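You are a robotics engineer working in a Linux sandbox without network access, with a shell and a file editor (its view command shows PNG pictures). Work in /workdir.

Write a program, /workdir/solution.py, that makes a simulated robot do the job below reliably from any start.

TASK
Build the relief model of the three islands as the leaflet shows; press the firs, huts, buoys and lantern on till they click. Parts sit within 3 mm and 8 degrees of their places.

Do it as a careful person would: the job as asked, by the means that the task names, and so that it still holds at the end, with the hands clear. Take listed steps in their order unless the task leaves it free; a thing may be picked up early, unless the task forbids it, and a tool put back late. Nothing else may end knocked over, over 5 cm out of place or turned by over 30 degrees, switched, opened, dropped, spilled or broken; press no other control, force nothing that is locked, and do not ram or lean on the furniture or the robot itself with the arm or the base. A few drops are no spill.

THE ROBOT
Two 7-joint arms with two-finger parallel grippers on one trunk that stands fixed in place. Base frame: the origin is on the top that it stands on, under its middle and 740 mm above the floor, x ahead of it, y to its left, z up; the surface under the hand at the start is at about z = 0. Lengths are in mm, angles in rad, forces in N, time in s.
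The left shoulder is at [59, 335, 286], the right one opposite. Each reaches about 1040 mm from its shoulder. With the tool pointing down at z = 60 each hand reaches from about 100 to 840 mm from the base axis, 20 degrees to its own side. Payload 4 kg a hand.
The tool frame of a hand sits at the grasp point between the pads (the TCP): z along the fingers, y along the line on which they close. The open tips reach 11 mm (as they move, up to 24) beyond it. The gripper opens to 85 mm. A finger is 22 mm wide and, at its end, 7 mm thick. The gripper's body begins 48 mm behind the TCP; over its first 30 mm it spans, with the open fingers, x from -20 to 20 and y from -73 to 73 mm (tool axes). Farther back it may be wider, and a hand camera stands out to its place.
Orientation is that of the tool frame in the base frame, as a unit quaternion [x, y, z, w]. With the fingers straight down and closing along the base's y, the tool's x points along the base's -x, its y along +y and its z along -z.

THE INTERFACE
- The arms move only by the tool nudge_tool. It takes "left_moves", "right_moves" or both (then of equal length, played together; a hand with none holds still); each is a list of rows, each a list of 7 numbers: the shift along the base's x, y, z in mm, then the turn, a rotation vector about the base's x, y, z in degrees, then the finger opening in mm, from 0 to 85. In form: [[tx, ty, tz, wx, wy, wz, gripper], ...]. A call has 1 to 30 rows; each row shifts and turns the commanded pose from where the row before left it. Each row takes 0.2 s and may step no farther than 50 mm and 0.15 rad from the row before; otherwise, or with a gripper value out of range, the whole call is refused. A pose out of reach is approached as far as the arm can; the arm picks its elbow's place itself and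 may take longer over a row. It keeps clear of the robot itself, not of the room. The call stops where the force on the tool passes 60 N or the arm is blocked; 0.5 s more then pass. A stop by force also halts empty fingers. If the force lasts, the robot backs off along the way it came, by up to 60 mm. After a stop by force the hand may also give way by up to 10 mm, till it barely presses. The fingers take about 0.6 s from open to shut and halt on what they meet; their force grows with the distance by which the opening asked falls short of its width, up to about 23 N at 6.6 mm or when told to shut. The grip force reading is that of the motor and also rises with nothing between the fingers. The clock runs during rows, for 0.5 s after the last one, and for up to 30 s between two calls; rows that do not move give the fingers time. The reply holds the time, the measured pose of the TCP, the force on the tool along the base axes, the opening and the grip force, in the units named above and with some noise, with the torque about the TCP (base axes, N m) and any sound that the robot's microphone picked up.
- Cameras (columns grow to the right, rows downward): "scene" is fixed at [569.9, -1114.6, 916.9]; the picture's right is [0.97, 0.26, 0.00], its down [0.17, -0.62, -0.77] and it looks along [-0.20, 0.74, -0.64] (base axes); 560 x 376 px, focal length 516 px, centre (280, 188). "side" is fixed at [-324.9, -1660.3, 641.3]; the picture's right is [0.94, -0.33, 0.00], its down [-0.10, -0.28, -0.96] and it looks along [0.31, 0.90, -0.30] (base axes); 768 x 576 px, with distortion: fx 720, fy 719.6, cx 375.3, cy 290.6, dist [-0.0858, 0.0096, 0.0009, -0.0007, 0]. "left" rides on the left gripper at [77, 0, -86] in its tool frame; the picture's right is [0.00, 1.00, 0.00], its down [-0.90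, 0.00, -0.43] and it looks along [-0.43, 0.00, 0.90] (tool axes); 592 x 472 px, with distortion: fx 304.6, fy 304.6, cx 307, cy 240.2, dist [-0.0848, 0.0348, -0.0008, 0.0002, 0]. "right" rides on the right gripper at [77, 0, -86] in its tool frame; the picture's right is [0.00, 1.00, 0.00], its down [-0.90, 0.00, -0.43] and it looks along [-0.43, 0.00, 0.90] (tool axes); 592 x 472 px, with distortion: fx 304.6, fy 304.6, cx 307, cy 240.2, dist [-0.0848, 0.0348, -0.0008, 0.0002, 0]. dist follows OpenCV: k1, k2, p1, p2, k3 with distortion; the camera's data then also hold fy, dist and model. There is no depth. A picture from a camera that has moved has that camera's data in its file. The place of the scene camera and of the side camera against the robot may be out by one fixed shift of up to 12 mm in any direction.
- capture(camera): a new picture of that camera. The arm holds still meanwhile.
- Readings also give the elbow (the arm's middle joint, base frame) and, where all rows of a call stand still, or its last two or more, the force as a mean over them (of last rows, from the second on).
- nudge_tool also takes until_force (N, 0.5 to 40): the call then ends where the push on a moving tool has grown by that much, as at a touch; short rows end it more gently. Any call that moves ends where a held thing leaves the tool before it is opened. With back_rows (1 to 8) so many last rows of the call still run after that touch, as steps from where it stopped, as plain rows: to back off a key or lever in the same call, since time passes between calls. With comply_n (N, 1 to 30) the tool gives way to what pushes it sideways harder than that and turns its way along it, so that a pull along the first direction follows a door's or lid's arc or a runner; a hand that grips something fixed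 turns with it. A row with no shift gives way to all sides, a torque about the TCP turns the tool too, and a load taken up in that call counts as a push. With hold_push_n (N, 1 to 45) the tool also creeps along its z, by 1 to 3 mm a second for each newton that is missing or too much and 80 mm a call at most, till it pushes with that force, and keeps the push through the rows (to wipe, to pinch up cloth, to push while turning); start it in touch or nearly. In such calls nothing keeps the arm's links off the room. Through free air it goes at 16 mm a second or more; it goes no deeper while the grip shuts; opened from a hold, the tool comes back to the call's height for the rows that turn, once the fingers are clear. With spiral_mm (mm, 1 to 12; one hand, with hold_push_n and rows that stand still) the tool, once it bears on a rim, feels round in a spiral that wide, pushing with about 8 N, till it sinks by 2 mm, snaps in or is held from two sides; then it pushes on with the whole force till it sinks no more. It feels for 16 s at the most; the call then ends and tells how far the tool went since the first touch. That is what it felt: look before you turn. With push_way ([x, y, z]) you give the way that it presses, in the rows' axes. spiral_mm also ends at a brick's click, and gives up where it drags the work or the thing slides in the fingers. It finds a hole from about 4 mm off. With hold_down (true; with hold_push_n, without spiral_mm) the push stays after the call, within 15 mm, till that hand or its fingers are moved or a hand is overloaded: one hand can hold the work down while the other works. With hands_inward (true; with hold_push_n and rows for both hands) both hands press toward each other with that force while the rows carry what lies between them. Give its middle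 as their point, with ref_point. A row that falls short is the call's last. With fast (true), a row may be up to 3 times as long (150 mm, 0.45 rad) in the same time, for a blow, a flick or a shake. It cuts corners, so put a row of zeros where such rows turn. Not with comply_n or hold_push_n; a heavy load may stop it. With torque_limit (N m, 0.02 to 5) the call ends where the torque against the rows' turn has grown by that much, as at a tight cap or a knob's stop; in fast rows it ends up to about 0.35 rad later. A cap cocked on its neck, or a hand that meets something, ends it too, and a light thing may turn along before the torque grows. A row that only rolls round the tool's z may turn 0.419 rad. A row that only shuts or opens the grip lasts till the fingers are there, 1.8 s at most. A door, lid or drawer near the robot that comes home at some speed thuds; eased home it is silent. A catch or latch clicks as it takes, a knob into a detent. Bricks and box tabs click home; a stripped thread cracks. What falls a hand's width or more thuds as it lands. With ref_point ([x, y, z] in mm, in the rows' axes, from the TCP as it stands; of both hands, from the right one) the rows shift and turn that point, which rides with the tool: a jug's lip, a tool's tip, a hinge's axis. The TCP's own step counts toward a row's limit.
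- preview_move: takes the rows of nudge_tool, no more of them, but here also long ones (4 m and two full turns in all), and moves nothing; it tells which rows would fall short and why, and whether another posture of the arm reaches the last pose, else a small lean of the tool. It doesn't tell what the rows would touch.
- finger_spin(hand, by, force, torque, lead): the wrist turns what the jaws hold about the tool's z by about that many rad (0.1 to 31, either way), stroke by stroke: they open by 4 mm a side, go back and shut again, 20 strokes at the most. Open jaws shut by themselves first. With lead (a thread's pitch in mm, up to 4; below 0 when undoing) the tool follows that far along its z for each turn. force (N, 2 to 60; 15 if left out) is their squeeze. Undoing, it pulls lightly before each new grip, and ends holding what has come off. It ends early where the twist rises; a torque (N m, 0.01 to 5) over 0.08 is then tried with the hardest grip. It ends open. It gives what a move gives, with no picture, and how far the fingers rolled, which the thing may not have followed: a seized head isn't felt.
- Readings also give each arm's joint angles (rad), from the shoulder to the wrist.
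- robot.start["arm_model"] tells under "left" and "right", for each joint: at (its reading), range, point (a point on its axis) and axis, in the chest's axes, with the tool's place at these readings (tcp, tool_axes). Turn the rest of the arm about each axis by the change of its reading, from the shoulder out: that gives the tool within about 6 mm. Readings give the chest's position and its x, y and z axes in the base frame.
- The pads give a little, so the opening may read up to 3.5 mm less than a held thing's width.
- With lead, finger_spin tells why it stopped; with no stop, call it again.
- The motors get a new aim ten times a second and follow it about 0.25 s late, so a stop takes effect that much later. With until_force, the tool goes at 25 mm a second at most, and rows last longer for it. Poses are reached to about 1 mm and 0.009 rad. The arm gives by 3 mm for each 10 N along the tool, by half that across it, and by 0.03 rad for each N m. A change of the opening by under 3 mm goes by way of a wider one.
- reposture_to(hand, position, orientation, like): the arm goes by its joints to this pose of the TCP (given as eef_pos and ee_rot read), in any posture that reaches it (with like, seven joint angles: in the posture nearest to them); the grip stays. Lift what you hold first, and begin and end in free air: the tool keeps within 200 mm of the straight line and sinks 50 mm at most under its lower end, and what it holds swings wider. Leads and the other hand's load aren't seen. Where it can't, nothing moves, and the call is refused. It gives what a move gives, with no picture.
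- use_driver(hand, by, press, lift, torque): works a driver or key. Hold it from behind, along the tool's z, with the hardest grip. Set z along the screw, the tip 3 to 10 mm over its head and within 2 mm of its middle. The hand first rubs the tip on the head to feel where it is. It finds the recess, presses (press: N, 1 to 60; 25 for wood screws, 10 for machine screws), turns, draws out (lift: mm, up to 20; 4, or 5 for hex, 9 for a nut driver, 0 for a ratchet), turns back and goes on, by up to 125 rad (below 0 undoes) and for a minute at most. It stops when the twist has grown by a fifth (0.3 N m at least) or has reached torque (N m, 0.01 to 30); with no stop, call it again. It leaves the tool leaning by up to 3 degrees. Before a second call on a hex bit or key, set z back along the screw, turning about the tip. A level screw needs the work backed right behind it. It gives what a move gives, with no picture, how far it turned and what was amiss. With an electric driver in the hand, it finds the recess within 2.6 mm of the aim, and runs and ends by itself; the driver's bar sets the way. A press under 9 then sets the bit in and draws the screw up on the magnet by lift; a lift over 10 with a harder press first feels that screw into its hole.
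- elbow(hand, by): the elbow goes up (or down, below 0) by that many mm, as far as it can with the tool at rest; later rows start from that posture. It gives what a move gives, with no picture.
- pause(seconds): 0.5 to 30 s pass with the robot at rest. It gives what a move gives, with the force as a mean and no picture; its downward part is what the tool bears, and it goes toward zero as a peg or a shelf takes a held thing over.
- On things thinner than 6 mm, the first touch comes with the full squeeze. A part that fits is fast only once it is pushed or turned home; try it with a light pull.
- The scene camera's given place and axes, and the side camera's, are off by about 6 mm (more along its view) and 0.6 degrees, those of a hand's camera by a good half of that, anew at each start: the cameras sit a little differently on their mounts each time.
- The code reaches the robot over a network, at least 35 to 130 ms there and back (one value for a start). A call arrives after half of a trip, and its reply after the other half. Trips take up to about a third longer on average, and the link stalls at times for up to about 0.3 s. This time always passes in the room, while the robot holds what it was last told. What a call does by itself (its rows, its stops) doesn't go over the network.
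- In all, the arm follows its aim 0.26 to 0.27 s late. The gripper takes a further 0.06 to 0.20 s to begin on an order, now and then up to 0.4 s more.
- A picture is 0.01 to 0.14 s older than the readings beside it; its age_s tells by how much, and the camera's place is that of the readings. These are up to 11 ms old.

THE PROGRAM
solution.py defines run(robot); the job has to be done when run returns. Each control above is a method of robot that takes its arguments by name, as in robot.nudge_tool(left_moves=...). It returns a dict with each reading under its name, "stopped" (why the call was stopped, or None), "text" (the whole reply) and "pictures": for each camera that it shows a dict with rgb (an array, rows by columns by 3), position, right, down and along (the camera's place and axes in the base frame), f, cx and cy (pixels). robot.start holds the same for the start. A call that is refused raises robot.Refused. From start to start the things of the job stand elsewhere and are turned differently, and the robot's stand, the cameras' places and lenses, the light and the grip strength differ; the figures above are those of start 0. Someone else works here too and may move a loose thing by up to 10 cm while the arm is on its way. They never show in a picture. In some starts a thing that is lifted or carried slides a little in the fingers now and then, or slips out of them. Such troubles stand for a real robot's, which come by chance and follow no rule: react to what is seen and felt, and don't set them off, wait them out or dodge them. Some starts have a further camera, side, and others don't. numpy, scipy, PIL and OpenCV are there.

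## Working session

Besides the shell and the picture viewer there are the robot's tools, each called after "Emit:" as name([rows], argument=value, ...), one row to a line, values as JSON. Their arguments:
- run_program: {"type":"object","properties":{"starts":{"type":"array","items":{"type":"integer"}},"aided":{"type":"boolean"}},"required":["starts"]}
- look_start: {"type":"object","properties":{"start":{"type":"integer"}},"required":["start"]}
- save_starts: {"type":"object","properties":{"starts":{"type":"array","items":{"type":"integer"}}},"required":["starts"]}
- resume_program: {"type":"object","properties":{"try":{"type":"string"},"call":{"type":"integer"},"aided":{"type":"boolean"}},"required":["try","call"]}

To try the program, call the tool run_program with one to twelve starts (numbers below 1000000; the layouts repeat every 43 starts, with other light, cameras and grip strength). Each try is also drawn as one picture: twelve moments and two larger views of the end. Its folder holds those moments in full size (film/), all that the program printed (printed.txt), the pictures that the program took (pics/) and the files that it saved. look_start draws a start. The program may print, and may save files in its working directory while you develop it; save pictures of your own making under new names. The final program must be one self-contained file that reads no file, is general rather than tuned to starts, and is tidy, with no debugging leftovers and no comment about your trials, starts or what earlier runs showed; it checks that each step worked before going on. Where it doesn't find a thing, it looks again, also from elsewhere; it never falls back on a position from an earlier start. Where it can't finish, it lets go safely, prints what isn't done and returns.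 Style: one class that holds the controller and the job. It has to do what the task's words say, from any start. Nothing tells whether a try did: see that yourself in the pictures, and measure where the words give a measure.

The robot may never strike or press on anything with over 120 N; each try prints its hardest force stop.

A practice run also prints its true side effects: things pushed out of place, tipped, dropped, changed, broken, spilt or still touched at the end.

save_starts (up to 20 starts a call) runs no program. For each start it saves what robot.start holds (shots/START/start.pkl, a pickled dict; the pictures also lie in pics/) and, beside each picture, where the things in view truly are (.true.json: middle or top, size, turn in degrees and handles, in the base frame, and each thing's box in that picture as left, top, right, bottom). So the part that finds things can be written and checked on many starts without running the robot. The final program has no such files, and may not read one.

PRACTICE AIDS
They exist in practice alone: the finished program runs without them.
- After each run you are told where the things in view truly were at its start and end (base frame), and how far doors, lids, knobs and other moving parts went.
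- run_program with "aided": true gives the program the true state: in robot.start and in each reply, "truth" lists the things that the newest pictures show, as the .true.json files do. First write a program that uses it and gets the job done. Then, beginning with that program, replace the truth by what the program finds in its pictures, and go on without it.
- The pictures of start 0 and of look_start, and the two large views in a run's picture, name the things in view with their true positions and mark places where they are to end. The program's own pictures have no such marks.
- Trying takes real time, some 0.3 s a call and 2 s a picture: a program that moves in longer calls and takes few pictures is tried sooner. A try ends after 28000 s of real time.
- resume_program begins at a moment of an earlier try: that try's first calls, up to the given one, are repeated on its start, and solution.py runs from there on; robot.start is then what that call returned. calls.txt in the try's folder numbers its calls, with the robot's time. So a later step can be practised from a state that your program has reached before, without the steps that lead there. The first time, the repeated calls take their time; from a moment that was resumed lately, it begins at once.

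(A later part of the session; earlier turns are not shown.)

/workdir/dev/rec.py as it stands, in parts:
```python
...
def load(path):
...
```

```bash
cd /workdir; sed -n 345,680p src/g_builder.py; cat dev/rec.py dev/rp.py dev/vt.py
```

```text
        spots = lattice((60, 300, 540), self.board[1, 3] + np.arange(-600, 601, 240), 0)
        spots = sorted(spots.reshape(-1, 3), key=lambda spot: np.linalg.norm(spot - around))
        for number, spot in enumerate([around * (1, 1, 0)] * 2 + spots):
            if any(part.kind == kind for part in self.parts):
                return
            view = self.look_at(spot, 300, heading=120 * number)
            if view:
                self.take_stock(view)
        raise RuntimeError(f'the {kind} was not found')

    # ------------------------------------------------------------ planning

    def station(self, arm, poses, grasp, room, rise, roll, watched=None, slack=3.0):
        """Of the poses of a part, the one where the arm best holds it with the grasp, or None.

        The arm also has to reach the pose that is higher by rise. It should roll its wrist little
        from the angle roll, and have its camera over the point that is watched.
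        """
        poses = [pose for pose in poses if may_reach(arm, pose @ grasp.pose, 2 * slack)]
        if not poses:
            return None
        tools = [pose @ grasp.pose for pose in poses]
        joints, solved = solve_joints(arm, tools + [shifted(tool, rise * UP) for tool in tools])
        solved &= self.link_gaps(arm, joints, room) > 5 + slack
        solved &= np.abs(joints[:, 6]) < arm.limits[6, 1] - 0.05 * slack
        usable = solved.reshape(2, -1).all(0)
        options = []
        for number in np.flatnonzero(usable):
            tool, posture = tools[number], joints[len(tools) + number]
            cost = 0.25 * abs(posture[6] - roll)
            if watched is not None:
                cost += np.linalg.norm((apply(tool, CAMERA_IN_TOOL[:3, 3]) - watched)[:2]) / 100
            options.append(Record(pose=poses[number], tool=tool, above=shifted(tool, rise * UP),
                                  joints=posture, cost=cost))
        best = None
        for option in sorted(options, key=lambda option: option.cost):
            if best and option.cost >= best.cost:
                break
            floor = lowest_point(option.tool, grasp.width) - 1
            for spare, cramped in ((16, 0), (9, 1.5)):
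                opening = min(grasp.width + spare, WIDE_OPEN)
                gap = self.hand_gap(option.tool, [grasp.width, opening], room, floor)
                cost = option.cost + cramped + max(9 - gap, 0) / 2
                if gap > slack and (best is None or cost < best.cost):
                    best = Record(**{**vars(option), 'cost': cost, 'opening': opening})
        return best

    def plan(self, part, targets, rise):
        """The best way for one hand to take the part to one of the target poses, or None."""
        sources = turned_copies(part.pose) if part.shape.turned else [part.pose]
        best = None
        for arm in sorted(self.arms, key=lambda arm: arm is not self.working):
            room = self.room_for(arm, part, planned=True)
            change = 0 if arm is self.working else 1.2 if arm.calibrated else 2
            for grasp in self.grasps[part.kind]:
                if best and change + grasp.cost >= best.cost:
                    break
                take = self.station(arm, sources, grasp, room, HOVER, self.joints(arm)[6])
                put = take and self.station(arm, targets, grasp, room, rise, take.joints[6],
                                            self.board[:3, 3])
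                cost = change + grasp.cost + take.cost + put.cost if put else np.inf
                if put and (best is None or cost < best.cost):
                    best = Record(arm=arm, part=part, grasp=grasp, take=take, put=put, cost=cost)
        return best

    def seats(self, step):
        seat = self.board @ step.seat
        return turned_copies(seat) if self.shapes[step.kind].turned else [seat]

    def free_places(self, step, near):
        """Upright poses on the bare table from which the step's part is easy to bring home."""
        shape = self.shapes[step.kind]
        free = self.bare.astype(np.uint8)
        for thing, pose in self.known_things():
            corners = (apply(pose, thing.vertices) - TABLE[0, 0])[:, :2] / CELL
            cv2.fillConvexPoly(free, cv2.convexHull(corners.round().astype(np.int32)), 0)
        room = ndimage.distance_transform_edt(free)[::6, ::6] * CELL
        spots = TABLE[::6, ::6]
        crowding = np.maximum(np.ptp(shape.outline[:, 0]) / 2 + 60 - room, 0)
        reach = np.full(room.shape, np.inf)
        for arm in self.arms:
            around = self.room_for(arm, planned=True)
            if any(self.station(arm, self.seats(step), grasp, around, step.entry + CLEARING, 0)
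                   for grasp in self.grasps[step.kind]):
                reach = np.minimum(reach, np.abs(np.linalg.norm(spots - arm.base, axis=-1) - 470))
        cost = (crowding + np.maximum(reach - 120, 0) + np.maximum(150 - spots[..., 0], 0)
                + np.linalg.norm(spots - near, axis=-1) / 20)
        cost[(crowding > 40) | (reach > 230)] = np.inf
        best = [number for number in np.argsort(cost, axis=None)[:16] if cost.flat[number] < np.inf]
        return [frame(spots.reshape(-1, 3)[number], yaw) @ frame(-shape.middle * (1, 1, 0))
                for number in best for yaw in range(0, 360, 30)]

    def choose(self, step, near=None):
        """Plans the step with a part of its kind; with near, with the one closest to that point.

        If no hand can bring a part straight to its seat, the plan takes it to a free place.
        """
        parts = sorted((part for part in self.parts if part.kind == step.kind),
                       key=lambda part: -part.quality if near is None
                       else np.linalg.norm(part.middle - near))
        for direct in (True, False):
            for part in parts:
                if direct:
                    plan = self.plan(part, self.seats(step), step.entry + CLEARING)
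                else:
                    plan = self.plan(part, self.free_places(step, part.middle), HOVER)
                if plan:
                    plan.direct = direct
                    return plan
        raise RuntimeError(f'no hand can take the {step.kind}')

    # ------------------------------------------------------------ handling parts

    def approach(self, step):
        """Brings an open hand over a part for the step, and returns the plan made from there."""
        near = None
        for _ in range(5):
            if not any(part.kind == step.kind for part in self.parts):
                self.search(step.kind, self.board[:3, 3] if near is None else near)
            plan = self.choose(step, near)
            arm, near = plan.arm, plan.part.middle
            if not arm.calibrated:
                self.calibrate(arm)
                continue
            self.work_with(arm)
            if abs(arm.opening - plan.take.opening) > 1:
                self.grip(arm, plan.take.opening)
            self.travel(arm, plan.take.above, plan.take.joints)
            self.take_stock(self.look(arm), doubted=plan.part)
            if not any(part.kind == step.kind and np.linalg.norm(part.middle - near) < 20
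                       for part in self.parts):
                print(f'The {step.kind} is not where it was seen.')
                continue
            plan = self.choose(step, near)
            if (plan.arm is arm and distance(plan.take.above, arm.aim) < 20
                    and angle_between(plan.take.above, arm.aim) < 20):
                return plan
        raise RuntimeError(f'the hand did not get over the {step.kind}')

    def pick(self, plan):
        """Takes the part up, and notes how it sits in the fingers."""
        arm, part, take = plan.arm, plan.part, plan.take
        if abs(arm.opening - take.opening) > 1:
            self.grip(arm, take.opening)
        depth = apply(part.pose, part.shape.vertices)[:, 2].max() - part.pose[2, 3] + 4
        self.jump(arm, shifted(take.tool, depth * UP), take.joints)
        self.lower(arm, depth, 4)
        if self.tool(arm)[2, 3] > take.tool[2, 3] + 2.5:
            raise RuntimeError(f'the fingers met something beside the {part.kind}')
        self.grip(arm, 0)
        if not -4.5 < self.width(arm) - plan.grasp.width < 4:
            raise RuntimeError(f'the fingers did not close on the {part.kind}')
        tool = self.tool(arm)
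        off_centre = (inverse(tool) @ take.tool)[1, 3] * tool[:3, 1]
        self.parts = [other for other in self.parts if other is not part]
        arm.load = Record(kind=part.kind, shape=part.shape, width=self.width(arm),
                          pose=inverse(tool) @ shifted(take.pose, -off_centre))
        self.debug('pick', (tool - take.tool)[:3, 3], self.width(arm) - plan.grasp.width)
        self.glide(arm, shifted(arm.aim, HOVER * UP))

    def check_grip(self, arm, view):
        """Finds how the held part sits in the fingers now."""
        load = arm.load
        pose, axes = view.tool @ load.pose, view.tool[:3, :3]
        level = frame(yaw=heading_of(view.tool))[:3, :3]
        spread = (0.5, 0.5, 0.01, 0.01, 0.01, 0.01) if load.shape.turned else (1, 0.5, 0.01, 0.01, 0.01, 3)
        match = fit(view, load.shape, pose, spread, (8, 5, 3, 2), axes=level)
        starts = [match.pose]
        if match.score < 0.7:
            starts += [view.tool @ twist((0, 0, 15, 0, pitch, 0)) @ frame((0, 0, sink - 15)) @ load.pose
                       for pitch in (0, -8, 8, -18, 18) for sink in (0, 4)]
        slid = max((fit(view, load.shape, start, (2, 0.5, 3, 1, 8, 3), (12, 8, 5, 3, 2), axes=axes)
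                    for start in starts), key=lambda match: match.score)
        for each in (match, slid):
            moved = inverse(view.tool) @ each.pose @ inverse(load.pose)
            self.debug('grip', each.score, (inverse(view.tool) @ each.pose)[:3, 3] - load.pose[:3, 3], np.degrees(spin_vector(moved[:3, :3])))
        if slid.score > match.score + 0.08 and (distance(slid.pose, match.pose) > 2 or angle_between(slid.pose, match.pose) > 2.5):
            match = slid
            self.debug('SLID')
        if match.score < 0.35:
            raise RuntimeError(f'the {load.kind} sits badly in the fingers')
        load.pose = inverse(view.tool) @ match.pose

    def line_up(self, arm, step):
        """Brings the held part over its pegs; returns the station that seats it."""
        def find_station():
            grasp = Record(pose=inverse(arm.load.pose), width=arm.load.width)
            room = self.room_for(arm)
            station = self.station(arm, self.seats(step), grasp, room, step.entry + CLEARING,
                                   self.joints(arm)[6], self.board[:3, 3], slack=0)
            if station is None:
                raise RuntimeError(f'the {step.kind} cannot be put on with this grip')
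            return station

        station = find_station()
        for _ in range(4):
            self.travel(arm, station.above, station.joints)
            view = self.look(arm)
            self.check_grip(arm, view)
            before = self.board
            if not self.track_board(view, [(arm.load.shape, view.tool @ arm.load.pose)]):
                raise RuntimeError('the board is not where it was')
            self.debug('board', (self.board - before)[:2, 3], heading_of(self.board) - heading_of(before))
            station = find_station()
            if distance(station.above, arm.aim) < 12 and angle_between(station.above, arm.aim) < 20:
                return station
        raise RuntimeError(f'the {step.kind} could not be lined up')

    def insert(self, arm, step, station):
        """Slides the held part down its pegs; returns how far it stays above its seat."""
        self.jump(arm, shifted(station.tool, (step.entry + 3) * UP), station.joints)
        self.sounds = ''
        for _ in range(4):
            self.lower(arm, arm.aim[2, 3] - station.tool[2, 3] + 4, 8 if step.clicks else 5)
            left = self.tool(arm)[2, 3] - station.tool[2, 3]
            self.debug('low', left, (self.tool(arm) - station.tool)[:2, 3], np.array(self.reading[arm.hand + '_ft_force']), self.sounds)
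            if left < 1.5 or 'snap' in self.sounds:
                break
            self.nudge(arm, np.zeros((3, 3)), hold_push_n=10, spiral_mm=4, push_way=[0, 0, -1])
            self.debug('spiral', self.tool(arm)[:3, 3] - station.tool[:3, 3], self.reading['stopped'][20:70] if self.reading['stopped'] else '')
        if step.clicks and 'snap' not in self.sounds and left < 3:
            self.nudge(arm, np.zeros((4, 3)), hold_push_n=12, push_way=[0, 0, -1])
            self.debug('push', self.tool(arm)[:3, 3] - station.tool[:3, 3], self.sounds)
        return self.tool(arm)[2, 3] - station.tool[2, 3]

    def release(self, arm, opening, rise):
        """Opens the fingers and draws the hand straight up."""
        arm.load = None
        self.grip(arm, opening)
        self.nudge(arm, np.outer([4] * 4 + [(rise - 16) / 4] * 4, UP))

    def height_seen(self, view, step):
        """How far above its seat the view shows the step's part; None if it isn't on its pegs."""
        shape = self.shapes[step.kind]
        self.track_board(view, [(shape, self.board @ step.seat)])
        seat = self.board @ step.seat
        spread = (0.3, 0.3, 4, 0.5, 0.5 if shape.turned else 2, 0.5)
        match = max((fit(view, shape, shifted(seat, height * UP), spread, axes=seat[:3, :3])
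                     for height in np.arange(0, step.entry + 1, 6)), key=lambda match: match.score)
        self.debug('seen', match.score, match.share, (match.pose - seat)[:3, 3])
        return apply(match.pose, shape.middle)[2] - apply(seat, shape.middle)[2] if match.score > 0.35 else None

    def press_home(self, arm, step, station):
        """Pushes the part down with the finger tips on its top."""
        shape = self.shapes[step.kind]
        self.grip(arm, max(0.45 * (shape.high[1] - shape.low[1]), 8))
        start = shape.high[2] + min(step.entry, 20)
        self.jump(arm, shifted(station.tool, start * UP), station.joints)
        self.lower(arm, start, 6)
        self.nudge(arm, np.zeros((4, 3)), hold_push_n=16, push_way=[0, 0, -1])
        self.debug('press', self.tool(arm)[:3, 3] - station.tool[:3, 3], self.sounds)
        self.glide(arm, station.above)
        self.grip(arm, station.opening)

    def put_down(self, arm, step):
        """Sets the held part on a free place of the table."""
        load = arm.load
        grasp = Record(pose=inverse(load.pose), width=load.width)
        station = self.station(arm, self.free_places(step, self.tool(arm)[:3, 3]), grasp,
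                               self.room_for(arm), HOVER, self.joints(arm)[6], slack=0)
        if station is None:
            raise RuntimeError(f'there is no room to put the {load.kind} down')
        self.travel(arm, station.above, station.joints)
        self.lower(arm, HOVER + 6, 3)
        self.release(arm, station.opening, HOVER)
        self.parts.append(Record(kind=load.kind, shape=load.shape, pose=station.pose, quality=0.4,
                                 middle=apply(station.pose, load.shape.middle)))

    def put_on(self, arm, step):
        """Slides the held part onto its pegs, lets go and sees to it that it is home."""
        for _ in range(2):
            station = self.line_up(arm, step)
            left = self.insert(arm, step, station)
            if left < step.entry - 4:
                break
            self.glide(arm, station.above)
        else:
            raise RuntimeError(f'the {step.kind} did not go on its pegs')
        self.release(arm, station.opening, step.entry + CLEARING - left)
        for _ in range(3):
            height = self.height_seen(self.look(arm), step)
            if height is None:
                raise RuntimeError(f'the {step.kind} is not on its pegs')
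            clicked = self.sounds.rfind('snap') > self.sounds.rfind('pop')
            if height < 3 and (clicked or not step.clicks):
                step.done = True
                return
            self.press_home(arm, step, station)
        raise RuntimeError(f'the {step.kind} does not go home')

    def recover(self, step):
        """Frees the hand after a setback."""
        arm = self.working
        if not arm.load:
            self.grip(arm, max(arm.opening, min(self.width(arm) + 10, WIDE_OPEN)))
        height = self.tool(arm)[2, 3]
        if height < 100:
            self.glide(arm, shifted(arm.aim, (100 - height) * UP), until_force=10)
        if arm.load:
            self.put_down(arm, step)

    def do_step(self, step):
        for _ in range(ATTEMPTS):
            try:
                plan = self.approach(step)
                arm = plan.arm
                self.debug('plan', arm.hand, plan.direct, plan.cost, plan.grasp.pose[:3, 3], 180 - tilt_of(plan.grasp.pose), plan.part.middle[:2], plan.part.quality)
                self.pick(plan)
                if plan.direct:
                    return self.put_on(arm, step)
                self.put_down(arm, step)
            except (RuntimeError, self.robot.Refused) as setback:
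                print(f'Setback: {setback}.', self.reading['clock'], self.reading['stopped'])
                self.recover(step)
                if 'found' in str(setback) or 'no hand' in str(setback):
                    return

    def debug(self, *items):
        print('   ', *(f'{item:.2f}' if isinstance(item, float) else np.round(item, 1) if isinstance(item, np.ndarray) else item for item in items), file=self.robot.trace)

    def build(self):
        self.locate_board()
        self.calibrate(min(self.arms, key=lambda arm: np.linalg.norm(arm.base - self.board[:3, 3])))
        self.survey()
        for number, step in enumerate(self.steps):
            self.debug('STEP', step.kind, self.reading['clock'], self.robot.n)
            if all(other.done for other in self.steps[:number] if other.site == step.site):
                self.do_step(step)
        for arm in self.arms:
            self.park(arm)
        print('Not done:', [step.kind for step in self.steps if not step.done])


def run(robot):
    ReliefBuilder(robot).build()
import sys,pickle,os,time,copy,numpy as np
class Rec:
    """recording proxy"""
    def __init__(s,robot,replay=None,upto=0):
        s.r=robot; s.Refused=robot.Refused; s.f=open('log.pkl','wb'); s.replay=replay; s.upto=upto; s.n=0; s.trace=open('trace.txt','w',buffering=1)
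        s.start=replay[0][2] if replay else robot.start
        s.put('start',{},s.start)
    def put(s,m,kw,rep):
        import cv2
        if isinstance(rep,dict):
            rep=dict(rep); rep['pictures']={k:dict(p,rgb=cv2.imencode('.png',p['rgb'],[cv2.IMWRITE_PNG_COMPRESSION,1])[1]) for k,p in (rep.get('pictures') or {}).items()}
        pickle.dump((m,kw,rep),s.f); s.f.flush()
    def __getattr__(s,m):
        def call(**kw):
            s.n+=1
            if s.replay and s.n<=s.upto:
                m0,kw0,rep=s.replay[s.n]
                assert m0==m,(s.n,m0,m)
                s.put(m,kw0,rep)
                if isinstance(rep,str): raise s.Refused(rep)
                return rep
            try: rep=getattr(s.r,m)(**kw)
            except s.Refused as e:
                s.put(m,kw,str(e)); raise
            s.put(m,kw,rep); return rep
        return call
def load(path):
    import cv2
    out=[]
    with open(path if path.endswith('.pkl') else path+'/log.pkl','rb') as f:
        while True:
            try: m,kw,rep=pickle.load(f)
            except Exception: break
            if isinstance(rep,dict):
                for p in rep['pictures'].values(): p['rgb']=cv2.imdecode(p['rgb'],1)
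            out.append((m,kw,rep))
    return out
class Refused(Exception): pass
class End(BaseException): pass
class Replay:
    Refused=Refused
    def __init__(s,log): s.log=log; s.start=log[0][2]; s.n=0; s.trace=sys.stdout
    def __getattr__(s,m):
        def call(**kw):
            s.n+=1
            if s.n>=len(s.log): raise End('end of log')
            m0,kw0,rep=s.log[s.n]
            if m0!=m: raise End('diverged at %d: %s vs %s'%(s.n,m0,m))
            if isinstance(rep,str): raise Refused(rep)
            return rep
        return call
from vt import *
import sol,traceback
def replay(path,upto=None,quiet=False):
    L=load('/workdir/runs/'+path)
    if upto: L=L[:upto+1]
    r=Replay(L); b=sol.ReliefBuilder(r)
    if quiet: b.debug=lambda *a:None
    try: b.build()
    except End as e: print(e)
    return b,L
if __name__=='__main__':
    b,L=replay(sys.argv[1])
import sys,time; sys.path.insert(0,'/workdir/dev')
from cam import grid,save,pickle
from sol import *
np.set_printoptions(precision=2,suppress=True,linewidth=170)
NOM=frame((76.64,0,-86.2),turn=Rotation.from_matrix(np.array([[0,1,0],[-.9032,0,-.4293],[-.4293,0,.9032]]).T).as_matrix())
MOUNT=NOM@frame((2.568,-.6,-2.387),turn=spin(np.array([.677,6.02,.333])*1e-3))
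def mv(p):
    g=table_gain(p['rgb']); return make_view(p,np.ones(3) if g is None else g)
def shot(s):
    v=mv(s['pic']); h=s['hand']
    v.tool=frame(s['read'][h+'_eef_pos'],turn=(v.pose@inverse(NOM))[:3,:3]); v.pose=v.tool@MOUNT; v.width=s['read'][h+'_width']; return v
def overlay(v,shape,pose,size=None,zoom=4,hidden=None,text='',out=None):
    c=project(v,apply(pose,shape.middle)); uv=project(v,apply(pose,shape.vertices))
    size=size or int(np.abs(uv-c).max()+8); zoom=(out or 300)/(2*size)
    A=np.array([[zoom,0,-(c[0]-size)*zoom],[0,zoom,-(c[1]-size)*zoom]])
    im=cv2.warpAffine(np.clip(v.image,0,255).astype(np.uint8),A,(out or 300,)*2,flags=cv2.INTER_CUBIC)
    e=visible_edges(v,shape,pose,v.hidden if hidden is None else hidden,True)
    if len(e.points)>0:
        trace_edges(v,e,2)
        for p,f,w in zip(e.pixels,e.found,e.weights):
            cv2.circle(im,tuple(((A@np.r_[p,1])*16).astype(int)),14,(0,255,255) if w>.5 and np.linalg.norm(p-f)<.9 else (255,0,255),-1,cv2.LINE_AA,4)
    cv2.putText(im,text,(3,14),0,.45,(255,255,255),1); return im

import json
def start(n):
    st=pickle.load(open('/workdir/shots/%d/start.pkl'%n,'rb')); T={}
    for c in st['pictures']:
        d=json.load(open('/workdir/shots/%d/pics/000_%s.true.json'%(n,c)))
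        for t in (d if isinstance(d,list) else d['things']): T[t['name'],tuple(t['centre'])]=t
    return st,list(T.values())
def kindof(n):
    n=n.replace(' layer','').replace('model ','').replace('lighthouse ','')
    for k in ('hut','lantern'):
        if k in n: return k
    return n
def sview(st,h):
    v=mv(st['pictures'][h])
    if h in('left','right'): hide_fingers(v,v.pose@inverse(CAMERA_IN_TOOL),85)
    return v
from rec import load,Replay,End
def topmap(b,T=()):
    im=np.where(b.bare[...,None],(200,170,120),(60,60,60)).astype(np.uint8); im=cv2.resize(im,None,fx=3,fy=3,interpolation=cv2.INTER_NEAREST)
    px=lambda p:((np.asarray(p)[...,:2]-TABLE[0,0,:2])/CELL*3+1).round().astype(np.int32)
    u=unknown_things(b.bare); u=u[u[:,2]>35]
    for p,z in zip(px(u),u[:,2]): cv2.circle(im,tuple(map(int,p)),1,(int(min(z,255)),0,200),-1)
    cv2.polylines(im,[px(apply(b.board,ring(rectangle(*BOARD_SIZE),0)))],True,(0,0,255),2)
    for p in b.parts: cv2.polylines(im,[px(apply(p.pose,ring(b.shapes[p.kind].outline,0)))],True,(255,0,0),1)
    for p in px(TRUNK): cv2.circle(im,tuple(map(int,p)),1,(0,255,0),-1)
    y=px(b.board[:3,3])[1]; im=im[max(y-400,0):y+400]
    return np.ascontiguousarray(im.transpose(1,0,2)[::-1,::-1])
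```

View /workdir/start0/pics/000_scene.png

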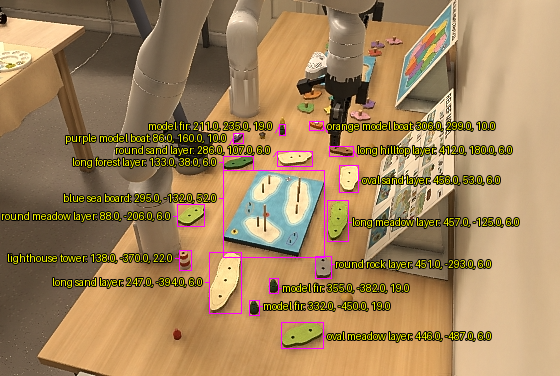

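```bash
cd /workdir; ls runs/013_start3 runs/013_start3/film; cat runs/013_start3/printed.txt; cat runs/013_start3/trace.txt | head -120
```

```text
runs/013_start3:
calls.txt
film
film.png
log.pkl
pics
printed.txt
solution.py
trace.txt

runs/013_start3/film:
00_0s.png
01_54s.png
02_97s.png
03_155s.png
04_240s.png
05_338s.png
06_523s.png
07_730s.png
08_952s.png
09_1117s.png
10_1307s.png
11_1471s.png
Setback: the long sand left the fingers. 102.1 stopped (right hand): the held thing left the tool; the commanded pose is now the measured one
Setback: the long sand was not found. 376.6 None
Setback: the round sand left the fingers. 426.5 stopped in row 3 (right hand): the held thing left the tool; the commanded pose is now the measured one
Setback: it found no way there; nothing moved. 738.8 None
Setback: the yellow buoy cannot be put on with this grip. 766.1 None
Setback: the yellow buoy cannot be put on with this grip. 795.0 None
Setback: the yellow buoy cannot be put on with this grip. 824.1 None
Setback: the yellow buoy cannot be put on with this grip. 852.2 None
Setback: the yellow buoy cannot be put on with this grip. 881.0 None
Setback: the yellow buoy cannot be put on with this grip. 911.4 None
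Setback: the red buoy left the fingers. 959.1 None
Setback: the red buoy was not found. 1207.9 None
Not done: ['long sand', 'long meadow', 'long forest', 'long hilltop', 'fir', 'fir', 'fir', 'hut', 'yellow buoy', 'red buoy']
real 1214
    STEP long sand 79.30 24
    plan right True 1.37 [17.   1.4 22.5] 0.00 [ 326.1 -546. ] 0.84
    pick [0.3 0.5 0. ] 0.01
Setback: the long sand left the fingers. 102.1 stopped (right hand): the held thing left the tool; the commanded pose is now the measured one
Setback: the long sand was not found. 376.6 None
    STEP oval sand 378.90 112
    plan right True 1.15 [-6.8  0.5 22.9] 0.00 [483.3 -72.9] 0.81
    pick [ 0.3  0.8 -1.1] -0.16
    grip 0.72 [-0.1  0.  -0. ] [ 0.  -0.   0.3]
    grip 0.87 [ 0.1  0.  -0.6] [ 0.3 -0.1  0.2]
    board [0.6 0.5] -0.11
    low 0.30 [-0.4  0.1] [0.4 0.6 0.4] 
    seen 0.91 1.00 [-0.  -0.1  0.9]
    STEP round sand 409.70 127
    plan right True 6.23 [30.3  1.3 25. ] 15.00 [154.4 149.8] 0.82
    pick [ 0.1 -0.6  0.7] -0.10
Setback: the round sand left the fingers. 426.5 stopped in row 3 (right hand): the held thing left the tool; the commanded pose is now the measured one
    plan right True 6.22 [30.3  1.3 25. ] 15.00 [159.  146.9] 0.84
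    pick [-0.3 -0.4  0.2] -0.20
    grip 0.84 [-1.2 -0.   0.3] [-0.1 -0.  -0.2]
    grip 0.85 [-1.1 -0.   0.2] [ 0.   0.1 -0.3]
    board [-1.9 -0.5] 0.04
    low 0.00 [-0.5 -0.1] [-0.3 -0.6  0. ] 
    seen 0.85 1.00 [ 0.1 -0.2 -0.5]
    STEP long meadow 497.60 158
    STEP oval meadow 497.60 158
    plan right True 1.77 [ 0.1  0.6 24.8] 0.00 [ 479.8 -367.9] 0.83
    pick [0.5 0.1 0.3] 0.06
    grip 0.74 [-0.6  0.   0. ] [0.  0.  5.2]
    grip 0.85 [ 0.  -0.  -1.1] [0.5 0.3 5.3]
    board [1.7 0.1] -0.00
    low 0.08 [-0.4  0.1] [-0.2  0.4  0.1] 
    seen 0.85 1.00 [-0.5 -0.4  0.6]
    STEP round meadow 527.00 173
    plan right True 5.09 [-15.5   0.5  23.8] 0.00 [ 333.4 -450.9] 0.80
    pick [-0.1  0.6 -0.8] 0.59
    grip 0.71 [ 0.1  0.6 -0. ] [ 0.  -0.   0.6]
    grip 0.88 [ 0.5  0.7 -1. ] [-0.6  0.6  0.4]
    board [-1.5 -0.3] -0.01
    low 0.02 [-0.2 -0.2] [ 0.  -0.3  0.2] 
    seen 0.78 1.00 [-0.   0.1  0.8]
    STEP round rock 563.90 190
    plan right True 1.64 [ 3.5 -0.3 25. ] 0.00 [ 442.5 -461.3] 0.77
    pick [-0.9  0.8 -0.8] 0.21
    grip 0.71 [-0.1  0.2 -0. ] [0.  0.  0.5]
    grip 0.87 [ 0.8  0.3 -1.4] [-0.3  0.5  0.3]
    board [-0.1 -0.2] 0.01
    low -0.08 [ 0.3 -0.1] [ 0.4 -0.2  0.7] 
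    seen 0.83 1.00 [-0.   0.2 -1.4]
    STEP long forest 591.20 204
    STEP long hilltop 591.20 204
    STEP tower 591.20 204
    plan right True 3.46 [-5.8  0.  28.3] 30.00 [ 133.7 -449.1] 0.78
    pick [-0.4  0.1 -0.2] -2.50
    grip 0.63 [-1.4 -0.1  0.8] [-0.  0.  0.]
    grip 0.87 [-0.6  0.2 -1. ] [-0.2 -1.1  0.8]
    board [-0.2 -0.1] -0.06
    low 38.23 [ 0.1 -0.9] [ 2.7 -3.3  0. ] 
    spiral [ 2.4 -1.6 -0.7] ght hand): it sank and bears again, or is held fro
    low -0.67 [ 2.1 -1.5] [-0.1 -0.6 -0.2] 
    seen 0.92 1.00 [0.2 0.4 0.4]
    STEP lantern 639.20 222
    plan right True 1.29 [ 0.   0.  26.4] 0.00 [415.4  33.2] 0.79
    pick [0.6 1.  1.1] 0.70
    grip 0.65 [-0.8  0.2  0. ] [-0. -0. -0.]
    grip 0.73 [ 1.   0.5 -2.2] [-0.4  0.8  0.2]
    SLID
    board [0.6 0. ] 0.01
    low 2.27 [0.1 0.4] [0.  0.  1.1] heard: snap
    seen 0.93 1.00 [0.  0.2 2.2]
    STEP fir 662.70 236
    STEP fir 662.70 236
    STEP fir 662.70 236
    STEP hut 662.70 236
    plan right True 0.93 [ 0.  0. 26.] 0.00 [478. 107.] 0.73
    pick [-0.4 -0.6 -0.6] 0.00
    grip 0.80 [-0.5  0.3 -0. ] [-0.  0.  0.]
    grip 0.92 [ 0.6  0.3 -1.2] [ 0.   1.  -0.3]
    board [0.8 0.4] 0.08
    low 0.18 [-0.7  0.2] [-0.4  0.5  0.7] heard: snap
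    seen 0.84 1.00 [-0.  -0.2  1.7]
    STEP hut 693.10 250
Setback: it found no way there; nothing moved. 738.8 None
    STEP yellow buoy 740.20 265
    plan left True 3.54 [ 0.   0.  26.5] 0.00 [ 170. -119.] 0.70
    pick [-0.3 -0.   0.2] -0.30
    grip 0.55 [-1.3  0.2  0. ] [ 0.  0. -0.]
    grip 0.79 [ 1.6  0.3 -3.7] [ 0.1 -0.7  0. ]
    SLID
    board [-0.8  0.4] -0.06
Setback: the yellow buoy cannot be put on with this grip. 766.1 None
    plan left True 2.71 [ 0.   0.  26.5] 0.00 [ 149.1 -171.2] 0.75
    pick [0.4 0.2 0.7] -0.40
    grip 0.59 [-1.3  0.2  0. ] [ 0.  0. -0.]
    grip 0.81 [ 1.5  0.4 -3.6] [ 0.1 -0.4 -0.1]
    SLID
    board [-0.1 -0.2] 0.05
Setback: the yellow buoy cannot be put on with this grip. 795.0 None
    plan left True 2.72 [ 0.   0.  26.5] 0.00 [ 147.4 -171.2] 0.64
    pick [-0.1  0.2 -0.9] 0.10
    grip 0.58 [-0.4  0.3  0. ] [ 0.  0. -0.]
    grip 0.78 [ 2.4  0.4 -3.9] [-0.1 -1.4 -0.3]
    SLID
    board [ 0.2 -0. ] -0.02
Setback: the yellow buoy cannot be put on with this grip. 824.1 None
    plan left True 2.72 [ 0.   0.  26.5] 0.00 [ 148.3 -231.3] 0.64
    pick [ 0.4  0.6 -0.6] -0.20
    grip 0.61 [-0.8  0.3  0. ] [ 0.  0. -0.]
    grip 0.81 [ 1.9  0.4 -3.2] [-0.  -0.2 -0.2]
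    SLID
    board [-0.5 -0.1] 0.01
Setback: the yellow buoy cannot be put on with this grip. 852.2 None
    plan left True 2.74 [ 0.   0.  26.5] 0.00 [ 147.8 -171.3] 0.65
    pick [-0.2 -0.1 -1.2] -0.30
    grip 0.63 [-0.7  0.3 -0. ] [ 0.  0. -0.]
    grip 0.82 [ 1.6  0.4 -2.7] [-0.   0.2 -0.2]
    SLID
    board [0.7 0. ] -0.01
Setback: the yellow buoy cannot be put on with this grip. 881.0 None
    plan left True 2.76 [ 0.   0.  26.5] 0.00 [ 149.3 -170.5] 0.70
```

View /workdir/runs/013_start3/film.png

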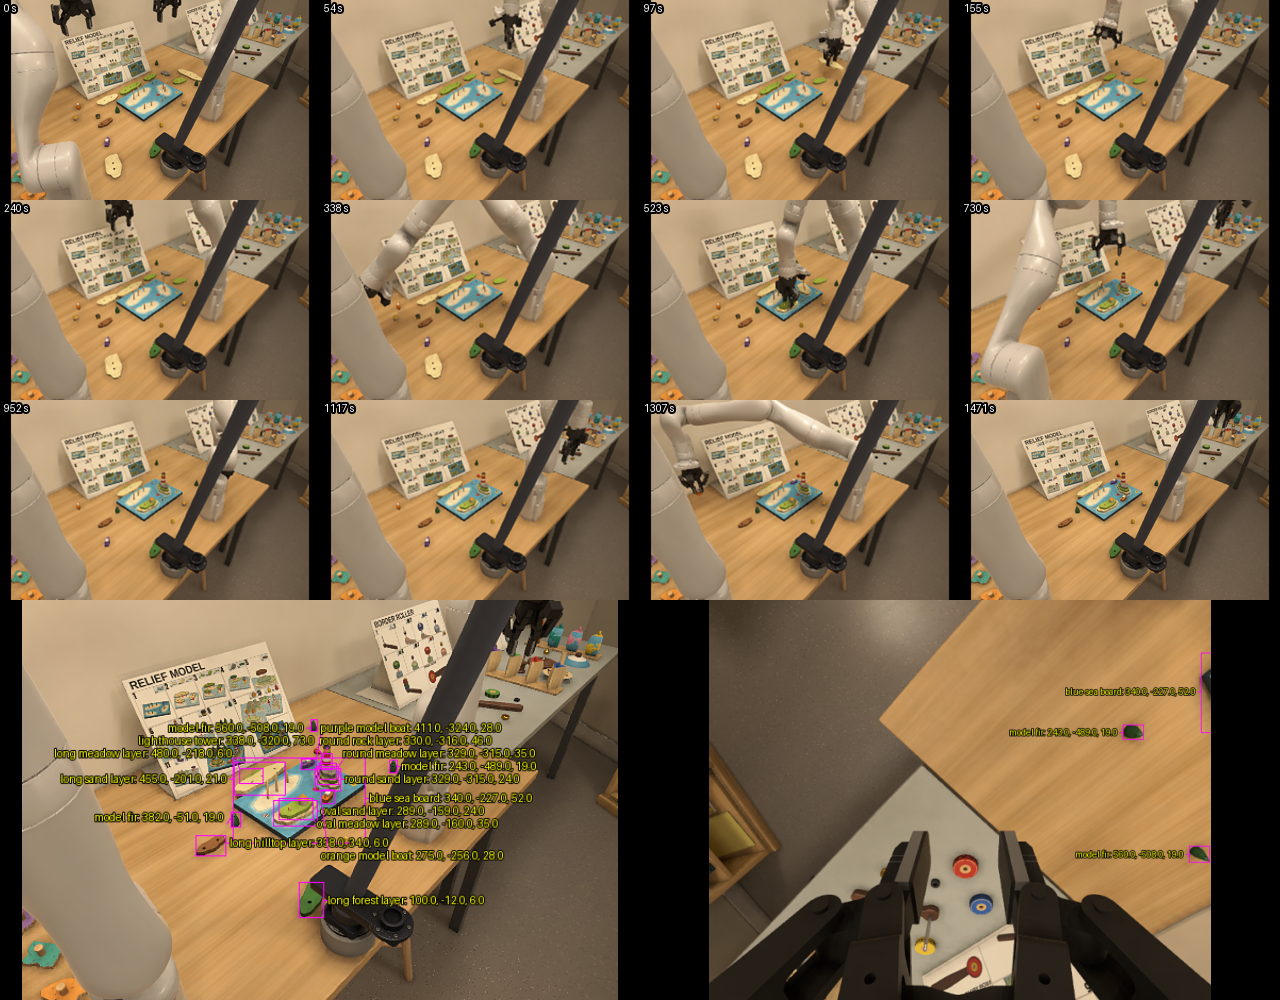

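```bash
cd /workdir/dev; python3 - <<'P'
from vt import *
for r in ('013_start0','013_start1','013_start2','013_start3'):
    L=load('/workdir/runs/'+r)
    print(r,len(L))
    last=None
    for i,(m,kw,rep) in enumerate(L):
        if isinstance(rep,str):
            h=kw['hand']
            print(i,m,h,np.round(kw['position']),np.round(kw['like'],2),'| from',np.round(last[h+'_eef_pos']),np.round(last[h+'_joint angles'],2),'other',np.round(last[('left' if h=='right' else 'right')+'_joint angles'],2),rep)
        else:
            last=rep
            if rep.get('stopped') and 'left the' in rep['stopped']: print(i,m,rep['stopped'],[l for l in rep['text'].splitlines() if 'heard' in l])
P
```

```text
013_start0 453
224 reposture_to left [ 143. -369.  163.] [ 1.19  1.15 -0.18  0.53 -0.36  1.49 -1.52] | from [188. -88. 327.] [ 1.17  0.31 -0.07  1.42 -0.06  1.41 -1.53] other [-1.48  0.09  0.1   1.66 -0.01  1.38 -2.1 ] it found no way there; nothing moved
013_start1 553
013_start2 391
386 reposture_to left [ 162. -285.  103.] [ 1.29  1.08 -0.06  0.76 -0.14  1.48  2.31] | from [157.  -8. 339.] [ 1.17  0.1  -0.13  1.65  0.01  1.38  2.3 ] other [-1.57  0.1   0.    1.65 -0.    1.39 -1.6 ] it found no way there; nothing moved
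013_start3 520
34 reposture_to stopped (right hand): the held thing left the tool; the commanded pose is now the measured one []
133 nudge_tool stopped in row 3 (right hand): the held thing left the tool; the commanded pose is now the measured one []
264 reposture_to left [ 186. -307.  101.] [ 1.37  0.99 -0.    0.92  0.    1.23  0.6 ] | from [ 361. -212.  178.] [ 1.05  0.85 -0.02  0.97  0.02  1.33  1.55] other [-1.53  0.1   0.05  1.65 -0.01  1.39 -1.55] it found no way there; nothing moved
```

```bash
cd /workdir; for s in 0 1 2 3; do echo == $s; awk '/STEP/{k=$2" "$3} /grip /{n++; if(n%2==0) print k, $0}' runs/013_start$s/trace.txt | grep -v Setback | awk '{$1=$1};1' | cut -c1-80 | head -32 | paste - - ; done; cd dev; python3 - <<'P'
from vt import *
L=load('/workdir/runs/013_start3')
def show(a,b):
    for i in range(a,b):
        m,kw,rep=L[i]
        h=kw.get('hand') or kw.get('camera') or ('left' if 'left_moves' in kw else 'right')
        print(i,m,h,rep['clock'],rep[h+'_eef_pos'],rep[h+'_width'],rep['stopped'])
show(30,36); show(131,135)
for i,(m,kw,rep) in enumerate(L):
    if isinstance(rep,dict) and abs(rep['clock']-959.1)<.05: show(i-5,i+3)
P
```

```text
== 0
long sand grip 0.84 [ 0.1 0.1 -1.2] [-0.2 0.2 0.3]	oval sand grip 0.88 [ 0.1 -0. -1. ] [ 0. -0. -0.1]
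round sand grip 0.89 [ 0.8 0.3 -1.3] [-0.4 0.1 -0.2]	long meadow grip 0.82 [ 0.9 0.4 -1.5] [-0.4 0.3 -0. ]
oval meadow grip 0.93 [-2. -0.6 -1.3] [ 0.8 -0. 7.2]	round meadow grip 0.89 [ 1.2 0.3 -1.6] [-0.7 0.9 -0.5]
round meadow grip 0.87 [ 1.2 0.3 -1.5] [-0.5 1.2 -0.2]	round rock grip 0.90 [ 0.4 -0. -1.6] [0.2 0.4 0.7]
round rock grip 0.87 [ 0.4 -0.2 -1.7] [0.3 0.7 0.3]	long forest grip 0.84 [-0.7 -0. -0.1] [0.8 0.2 0.1]
long hilltop grip 0.85 [ 0.9 0. -1.6] [-0. 0.9 0.1]	fir 553.50 grip 0.88 [ 1.5 0.2 -3.3] [-1.3 -1. -1.1]
fir 553.50 grip 0.88 [ 2. -0. -3.5] [ 0.8 -1.6 0.5]	fir 553.50 grip 0.84 [ 1.5 0.1 -2.6] [-0.7 -1. -0.6]
fir 553.50 grip 0.87 [ 1.9 0.1 -3.7] [-1.3 -1.2 -1. ]	fir 553.50 grip 0.88 [ 1.6 0.3 -2.9] [-1. -1. -0.7]
fir 553.50 grip 0.86 [ 1.6 0.1 -2.8] [-0.3 -1.3 -0.9]	hut 741.40 grip 0.92 [ 1.3 -0.1 -1.7] [0.2 1. 0.4]
hut 741.40 grip 0.90 [ 0.9 0. -1.6] [-0.1 1.1 0.2]	hut 804.00 grip 0.85 [ 0.7 0.1 -1.6] [-0.3 0.7 0.5]
yellow buoy grip 0.75 [ 1.3 0.1 -3.2] [ 0.1 -0.6 -0. ]	red buoy grip 0.79 [ 2. 0.1 -3.5] [-0.3 -0.6 -0.7]
red buoy grip 0.79 [ 2. 0.1 -3.6] [ 0.1 -0.8 -0.3]	red buoy grip 0.80 [ 1.5 -0. -2.7] [ 0.2 -0. 0.2]
purple boat grip 0.76 [-2. -0. 1.3] [ 0.6 -2.2 -1. ]	orange boat grip 0.74 [-2.4 -0.1 2.7] [-0. -0.1 -0. ]
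== 1
long sand grip 0.85 [ 0.2 0. -1. ] [ 0.3 -0.1 0.2]	oval sand grip 0.89 [ 0.5 0. -0.8] [0.1 0.1 0.4]
round sand grip 0.88 [ 1. -0.1 -1. ] [ 0.2 0.2 -0.4]	long meadow grip 0.78 [ 0.8 0.2 -1.5] [0. 0.9 0. ]
oval meadow grip 0.85 [-0.7 -0.1 -1.4] [0.5 0.3 4.2]	round meadow grip 0.92 [ 0.6 0.1 -1.3] [-0.6 1. 0.3]
round rock grip 0.83 [ 1.5 -0.1 -1.5] [0.2 0.6 0.1]	long forest grip 0.83 [-0.2 -0.3 -0.5] [ 0.4 0.2 -0.3]
long hilltop grip 0.90 [ 1. 0.5 -2.1] [ 0.1 0.4 -2.1]	long hilltop grip 0.87 [ 0.8 0.6 -1.4] [-0.3 0.3 -0.8]
tower 389.80 grip 0.83 [ 0.1 0.4 -1.9] [ 1.2 0.4 -3.6]	lantern 424.30 grip 0.77 [ 0.5 -0.2 -1.6] [0.2 0.4 0.2]
fir 463.70 grip 0.89 [ 2.2 0.1 -4.3] [ 0.7 -2.4 0.4]	fir 463.70 grip 0.88 [ 2.2 0. -3.6] [ 0.8 -1.5 0.7]
fir 463.70 grip 0.87 [ 1.2 0. -2.8] [ 0.7 -1.3 0.1]	fir 463.70 grip 0.89 [ 2.1 -0. -3.6] [ 1.2 -1.5 1.3]
fir 463.70 grip 0.93 [ 1.3 0.1 -3.5] [-0.8 -1.9 -1. ]	fir 463.70 grip 0.88 [ 1.8 0. -3.8] [ 0.9 -1.9 1.1]
hut 639.70 grip 0.94 [ 1.4 0.4 -2.2] [-0. 1.4 -0.7]	hut 639.70 grip 0.92 [ 1. 0.5 -1.5] [ 0.2 0.9 -0. ]
hut 703.50 grip 0.89 [ 1.7 0.4 -2.4] [-0. 1. -0.4]	hut 703.50 grip 0.89 [ 1.9 0.7 -1.9] [-0.6 1. -0.7]
yellow buoy grip 0.78 [ 1.9 0.3 -3.6] [-0.1 0.2 -0.2]	yellow buoy grip 0.81 [ 2. 0.3 -4. ] [-0.1 -0.4 -0.2]
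yellow buoy grip 0.80 [ 2.4 0.4 -4.7] [-0.2 -0.5 -0.4]	yellow buoy grip 0.79 [ 2.7 0.3 -5.1] [ 0.2 -1. -0. ]
yellow buoy grip 0.76 [ 1.4 0.4 -0.9] [-0.4 1.8 0.5]	red buoy grip 0.81 [ 1.7 0.1 -2.6] [ 0.1 0.9 -0.6]
red buoy grip 0.80 [ 1.4 0. -2.9] [ 0.5 0.5 -0.7]	red buoy grip 0.82 [ 2.2 0.2 -3.9] [-0. -0.6 -0.4]
red buoy grip 0.75 [ 2.3 0.2 -4.7] [-0.5 -1.5 -0.8]	red buoy grip 0.87 [ 1.5 0.2 -3.2] [-0.1 -0.5 -0.5]
== 2
long sand grip 0.81 [-3.9 0.6 -1. ] [ 0.2 0.3 -1.5]	oval sand grip 0.86 [ 0.5 -0.1 -0.9] [0.1 0. 0.1]
round sand grip 0.91 [ 0.9 0.1 -1.2] [-0.1 -0.2 -0.4]	long meadow grip 0.80 [ 0.7 0.6 -1.5] [-0.7 0.5 -0.1]
oval meadow grip 0.88 [-1.6 0.6 0.6] [ 1.3 -2.1 3.8]	round meadow grip 0.86 [ 0.9 0.6 -1.2] [-0.6 0.2 -0.3]
round rock grip 0.83 [ 0.1 0.4 -1.8] [ 0.2 0.8 -0.7]	round rock grip 0.83 [ 0.7 0.5 -1.5] [-0.2 0.7 -0. ]
long forest grip 0.82 [ 3.5 -0.2 -0.8] [ 0.6 0.3 -1.9]	long hilltop grip 0.81 [ 0. 0.3 -0.5] [-0. -0.2 -0. ]
tower 462.30 grip 0.86 [-0.3 0.3 -0.7] [ 1. 0.7 -1.2]	lantern 488.10 grip 0.76 [ 0.6 0.4 -1.7] [-0.3 0.9 0.1]
fir 511.90 grip 0.90 [ 1.3 0.3 -2.7] [ 1.1 -1.6 1.1]	fir 511.90 grip 0.86 [ 0.2 0.3 -2.2] [ 0.7 -1.3 0.3]
fir 511.90 grip 0.83 [ 0.5 -0. -0.8] [ 0.1 -0.5 -0.1]	fir 569.40 grip 0.82 [ 2.2 0.3 -2.6] [ 0.1 -1.3 0.1]
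fir 569.40 grip 0.86 [ 1. 0.2 -2.7] [ 0.9 -1.5 0.7]	fir 569.40 grip 0.86 [ 1.2 0.4 -2.4] [ 0. -1.5 -0.3]
fir 646.20 grip 0.77 [ 0.8 0.3 -2. ] [-0.7 -3.4 -0.7]	fir 646.20 grip 0.87 [ 1.2 -0. -1.9] [1.3 1.3 0.3]
hut 696.90 grip 0.89 [ 1.7 0.4 -1.4] [ 0. 1.3 -0.3]	hut 731.80 grip 0.86 [ 1.2 0.4 -1.6] [ 0.2 1. -0.7]
yellow buoy grip 0.86 [ 1.4 0.3 -3.6] [-0. -2.3 -0.2]	red buoy grip 0.77 [ 0.9 0.2 -1. ] [-0.2 3. 0.3]
purple boat grip 0.66 [-3.1 0.5 2.6] [-0.1 -2.2 0.2]	
== 3
oval sand grip 0.87 [ 0.1 0. -0.6] [ 0.3 -0.1 0.2]	round sand grip 0.85 [-1.1 -0. 0.2] [ 0. 0.1 -0.3]
oval meadow grip 0.85 [ 0. -0. -1.1] [0.5 0.3 5.3]	round meadow grip 0.88 [ 0.5 0.7 -1. ] [-0.6 0.6 0.4]
round rock grip 0.87 [ 0.8 0.3 -1.4] [-0.3 0.5 0.3]	tower 591.20 grip 0.87 [-0.6 0.2 -1. ] [-0.2 -1.1 0.8]
lantern 639.20 grip 0.73 [ 1. 0.5 -2.2] [-0.4 0.8 0.2]	hut 662.70 grip 0.92 [ 0.6 0.3 -1.2] [ 0. 1. -0.3]
yellow buoy grip 0.79 [ 1.6 0.3 -3.7] [ 0.1 -0.7 0. ]	yellow buoy grip 0.81 [ 1.5 0.4 -3.6] [ 0.1 -0.4 -0.1]
yellow buoy grip 0.78 [ 2.4 0.4 -3.9] [-0.1 -1.4 -0.3]	yellow buoy grip 0.81 [ 1.9 0.4 -3.2] [-0. -0.2 -0.2]
yellow buoy grip 0.82 [ 1.6 0.4 -2.7] [-0. 0.2 -0.2]	yellow buoy grip 0.82 [ 2.6 0.4 -4.6] [ 0.1 -2. 0.3]
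purple boat grip 0.60 [-2.7 0.2 2.1] [ 0.2 -1.2 0.6]	orange boat grip 0.67 [0.7 0.3 0.4] [ 0.4 0.9 -0.2]
30 nudge_tool right 93.7 [326.5, -546.8, 22.0] 69.3 None
31 nudge_tool right 95.2 [326.3, -546.9, 22.5] 53.3 None
32 nudge_tool right 96.6 [326.9, -544.9, 96.5] 53.3 None
33 reposture_to right 99.1 [406.1, -377.5, 116.7] 53.3 None
34 reposture_to right 102.1 [387.1, -186.4, 138.6] 0.1 stopped (right hand): the held thing left the tool; the commanded pose is now the measured one
35 nudge_tool right 103.4 [387.1, -186.4, 138.5] 10.1 None
131 nudge_tool right 422.6 [180.5, 136.6, 25.5] 67.3 None
132 nudge_tool right 424.6 [180.5, 136.8, 25.7] 51.2 None
133 nudge_tool right 426.5 [181.6, 136.5, 99.5] 0.0 stopped in row 3 (right hand): the held thing left the tool; the commanded pose is now the measured one
134 nudge_tool right 428.0 [181.5, 136.4, 99.4] 9.8 NoneTraceback (most recent call last):
  File "<stdin>", line 10, in <module>
KeyError: 'clock'
```

```bash
cd /workdir/dev; python3 - <<'P'
from vt import *
L=load('/workdir/runs/013_start3')
def show(a,b):
    for i in range(a,b):
        m,kw,rep=L[i]
        h=kw.get('hand') or kw.get('camera') or ('left' if 'left_moves' in kw else 'right')
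        print(i,m,h,rep.get('clock'),rep[h+'_eef_pos'],rep[h+'_width'],rep['stopped'], kw.get('position') and np.round(kw['position']))
for i,(m,kw,rep) in enumerate(L):
    if isinstance(rep,dict) and abs(rep.get('clock',0)-959.1)<.05: show(i-6,i+3); print(rep['text'])
show(33,35); print(L[34][2]['text']); print(L[133][2]['text'])
P
tail -30 /workdir/runs/013_start3/trace.txt
```

```text
    pick [-0.1  0.1  0.2] 0.30
Setback: the red buoy left the fingers. 959.1 None
Setback: the red buoy was not found. 1207.9 None
    STEP purple boat 1209.70 434
    plan right True 5.38 [18.8 -0.  28.5] 15.00 [265.1  94.7] 0.79
    pick [-0.4 -0.7 -1.1] -0.10
    grip 0.58 [-1.   0.3  0.3] [ 0.2 -0.   0.6]
    grip 0.60 [-2.7  0.2  2.1] [ 0.2 -1.2  0.6]
    board [-0.2 -1.7] 0.11
    low -0.21 [ 0.2 -0.5] [ 0.3 -0.3  0. ] 
    seen 0.77 1.00 [ 0.1  0.1 -0.5]
    STEP orange boat 1248.80 449
    plan right False 2.30 [ 3.   0.  26.4] 0.00 [543.2  54.6] 0.73
    pick [-0.9  0.5  0.5] 0.20
    plan right False 2.59 [ 3.   0.  26.4] 0.00 [598.5 100.7] 0.76
    pick [ 0.9  0.7 -0.7] 0.00
    plan right False 2.87 [ 3.   0.  26.4] 0.00 [600.9  99.7] 0.77
    pick [ 0.4  1.  -0. ] 0.10
    plan right False 2.32 [ 3.   0.  26.4] 0.00 [540.6  70.6] 0.75
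    pick [-0.4 -0.  -0.6] 0.00
    plan right False 2.60 [ 3.   0.  26.4] 0.00 [569.5 101.3] 0.75
    pick [-0.5  0.3  0.3] 0.20
    plan right True 5.87 [-12.8   0.   28.5] 15.00 [509.9  71. ] 0.74
    pick [ 1.5  1.6 -0.1] 0.37
    grip 0.71 [0.5 0.4 0.1] [ 0.1 -0.  -0.5]
    grip 0.67 [0.7 0.3 0.4] [ 0.4  0.9 -0.2]
    board [0.8 1.6] -0.07
    low -0.11 [-0.3  0.5] [-0.3  0.1  0.6] 
    seen 0.86 1.00 [ 0.1 -0.2  0.2]
Not done: ['long sand', 'long meadow', 'long forest', 'long hilltop', 'fir', 'fir', 'fir', 'hut', 'yellow buoy', 'red buoy']Traceback (most recent call last):
  File "<stdin>", line 9, in <module>
  File "<stdin>", line 7, in show
KeyError: 'right_eef_pos'
```

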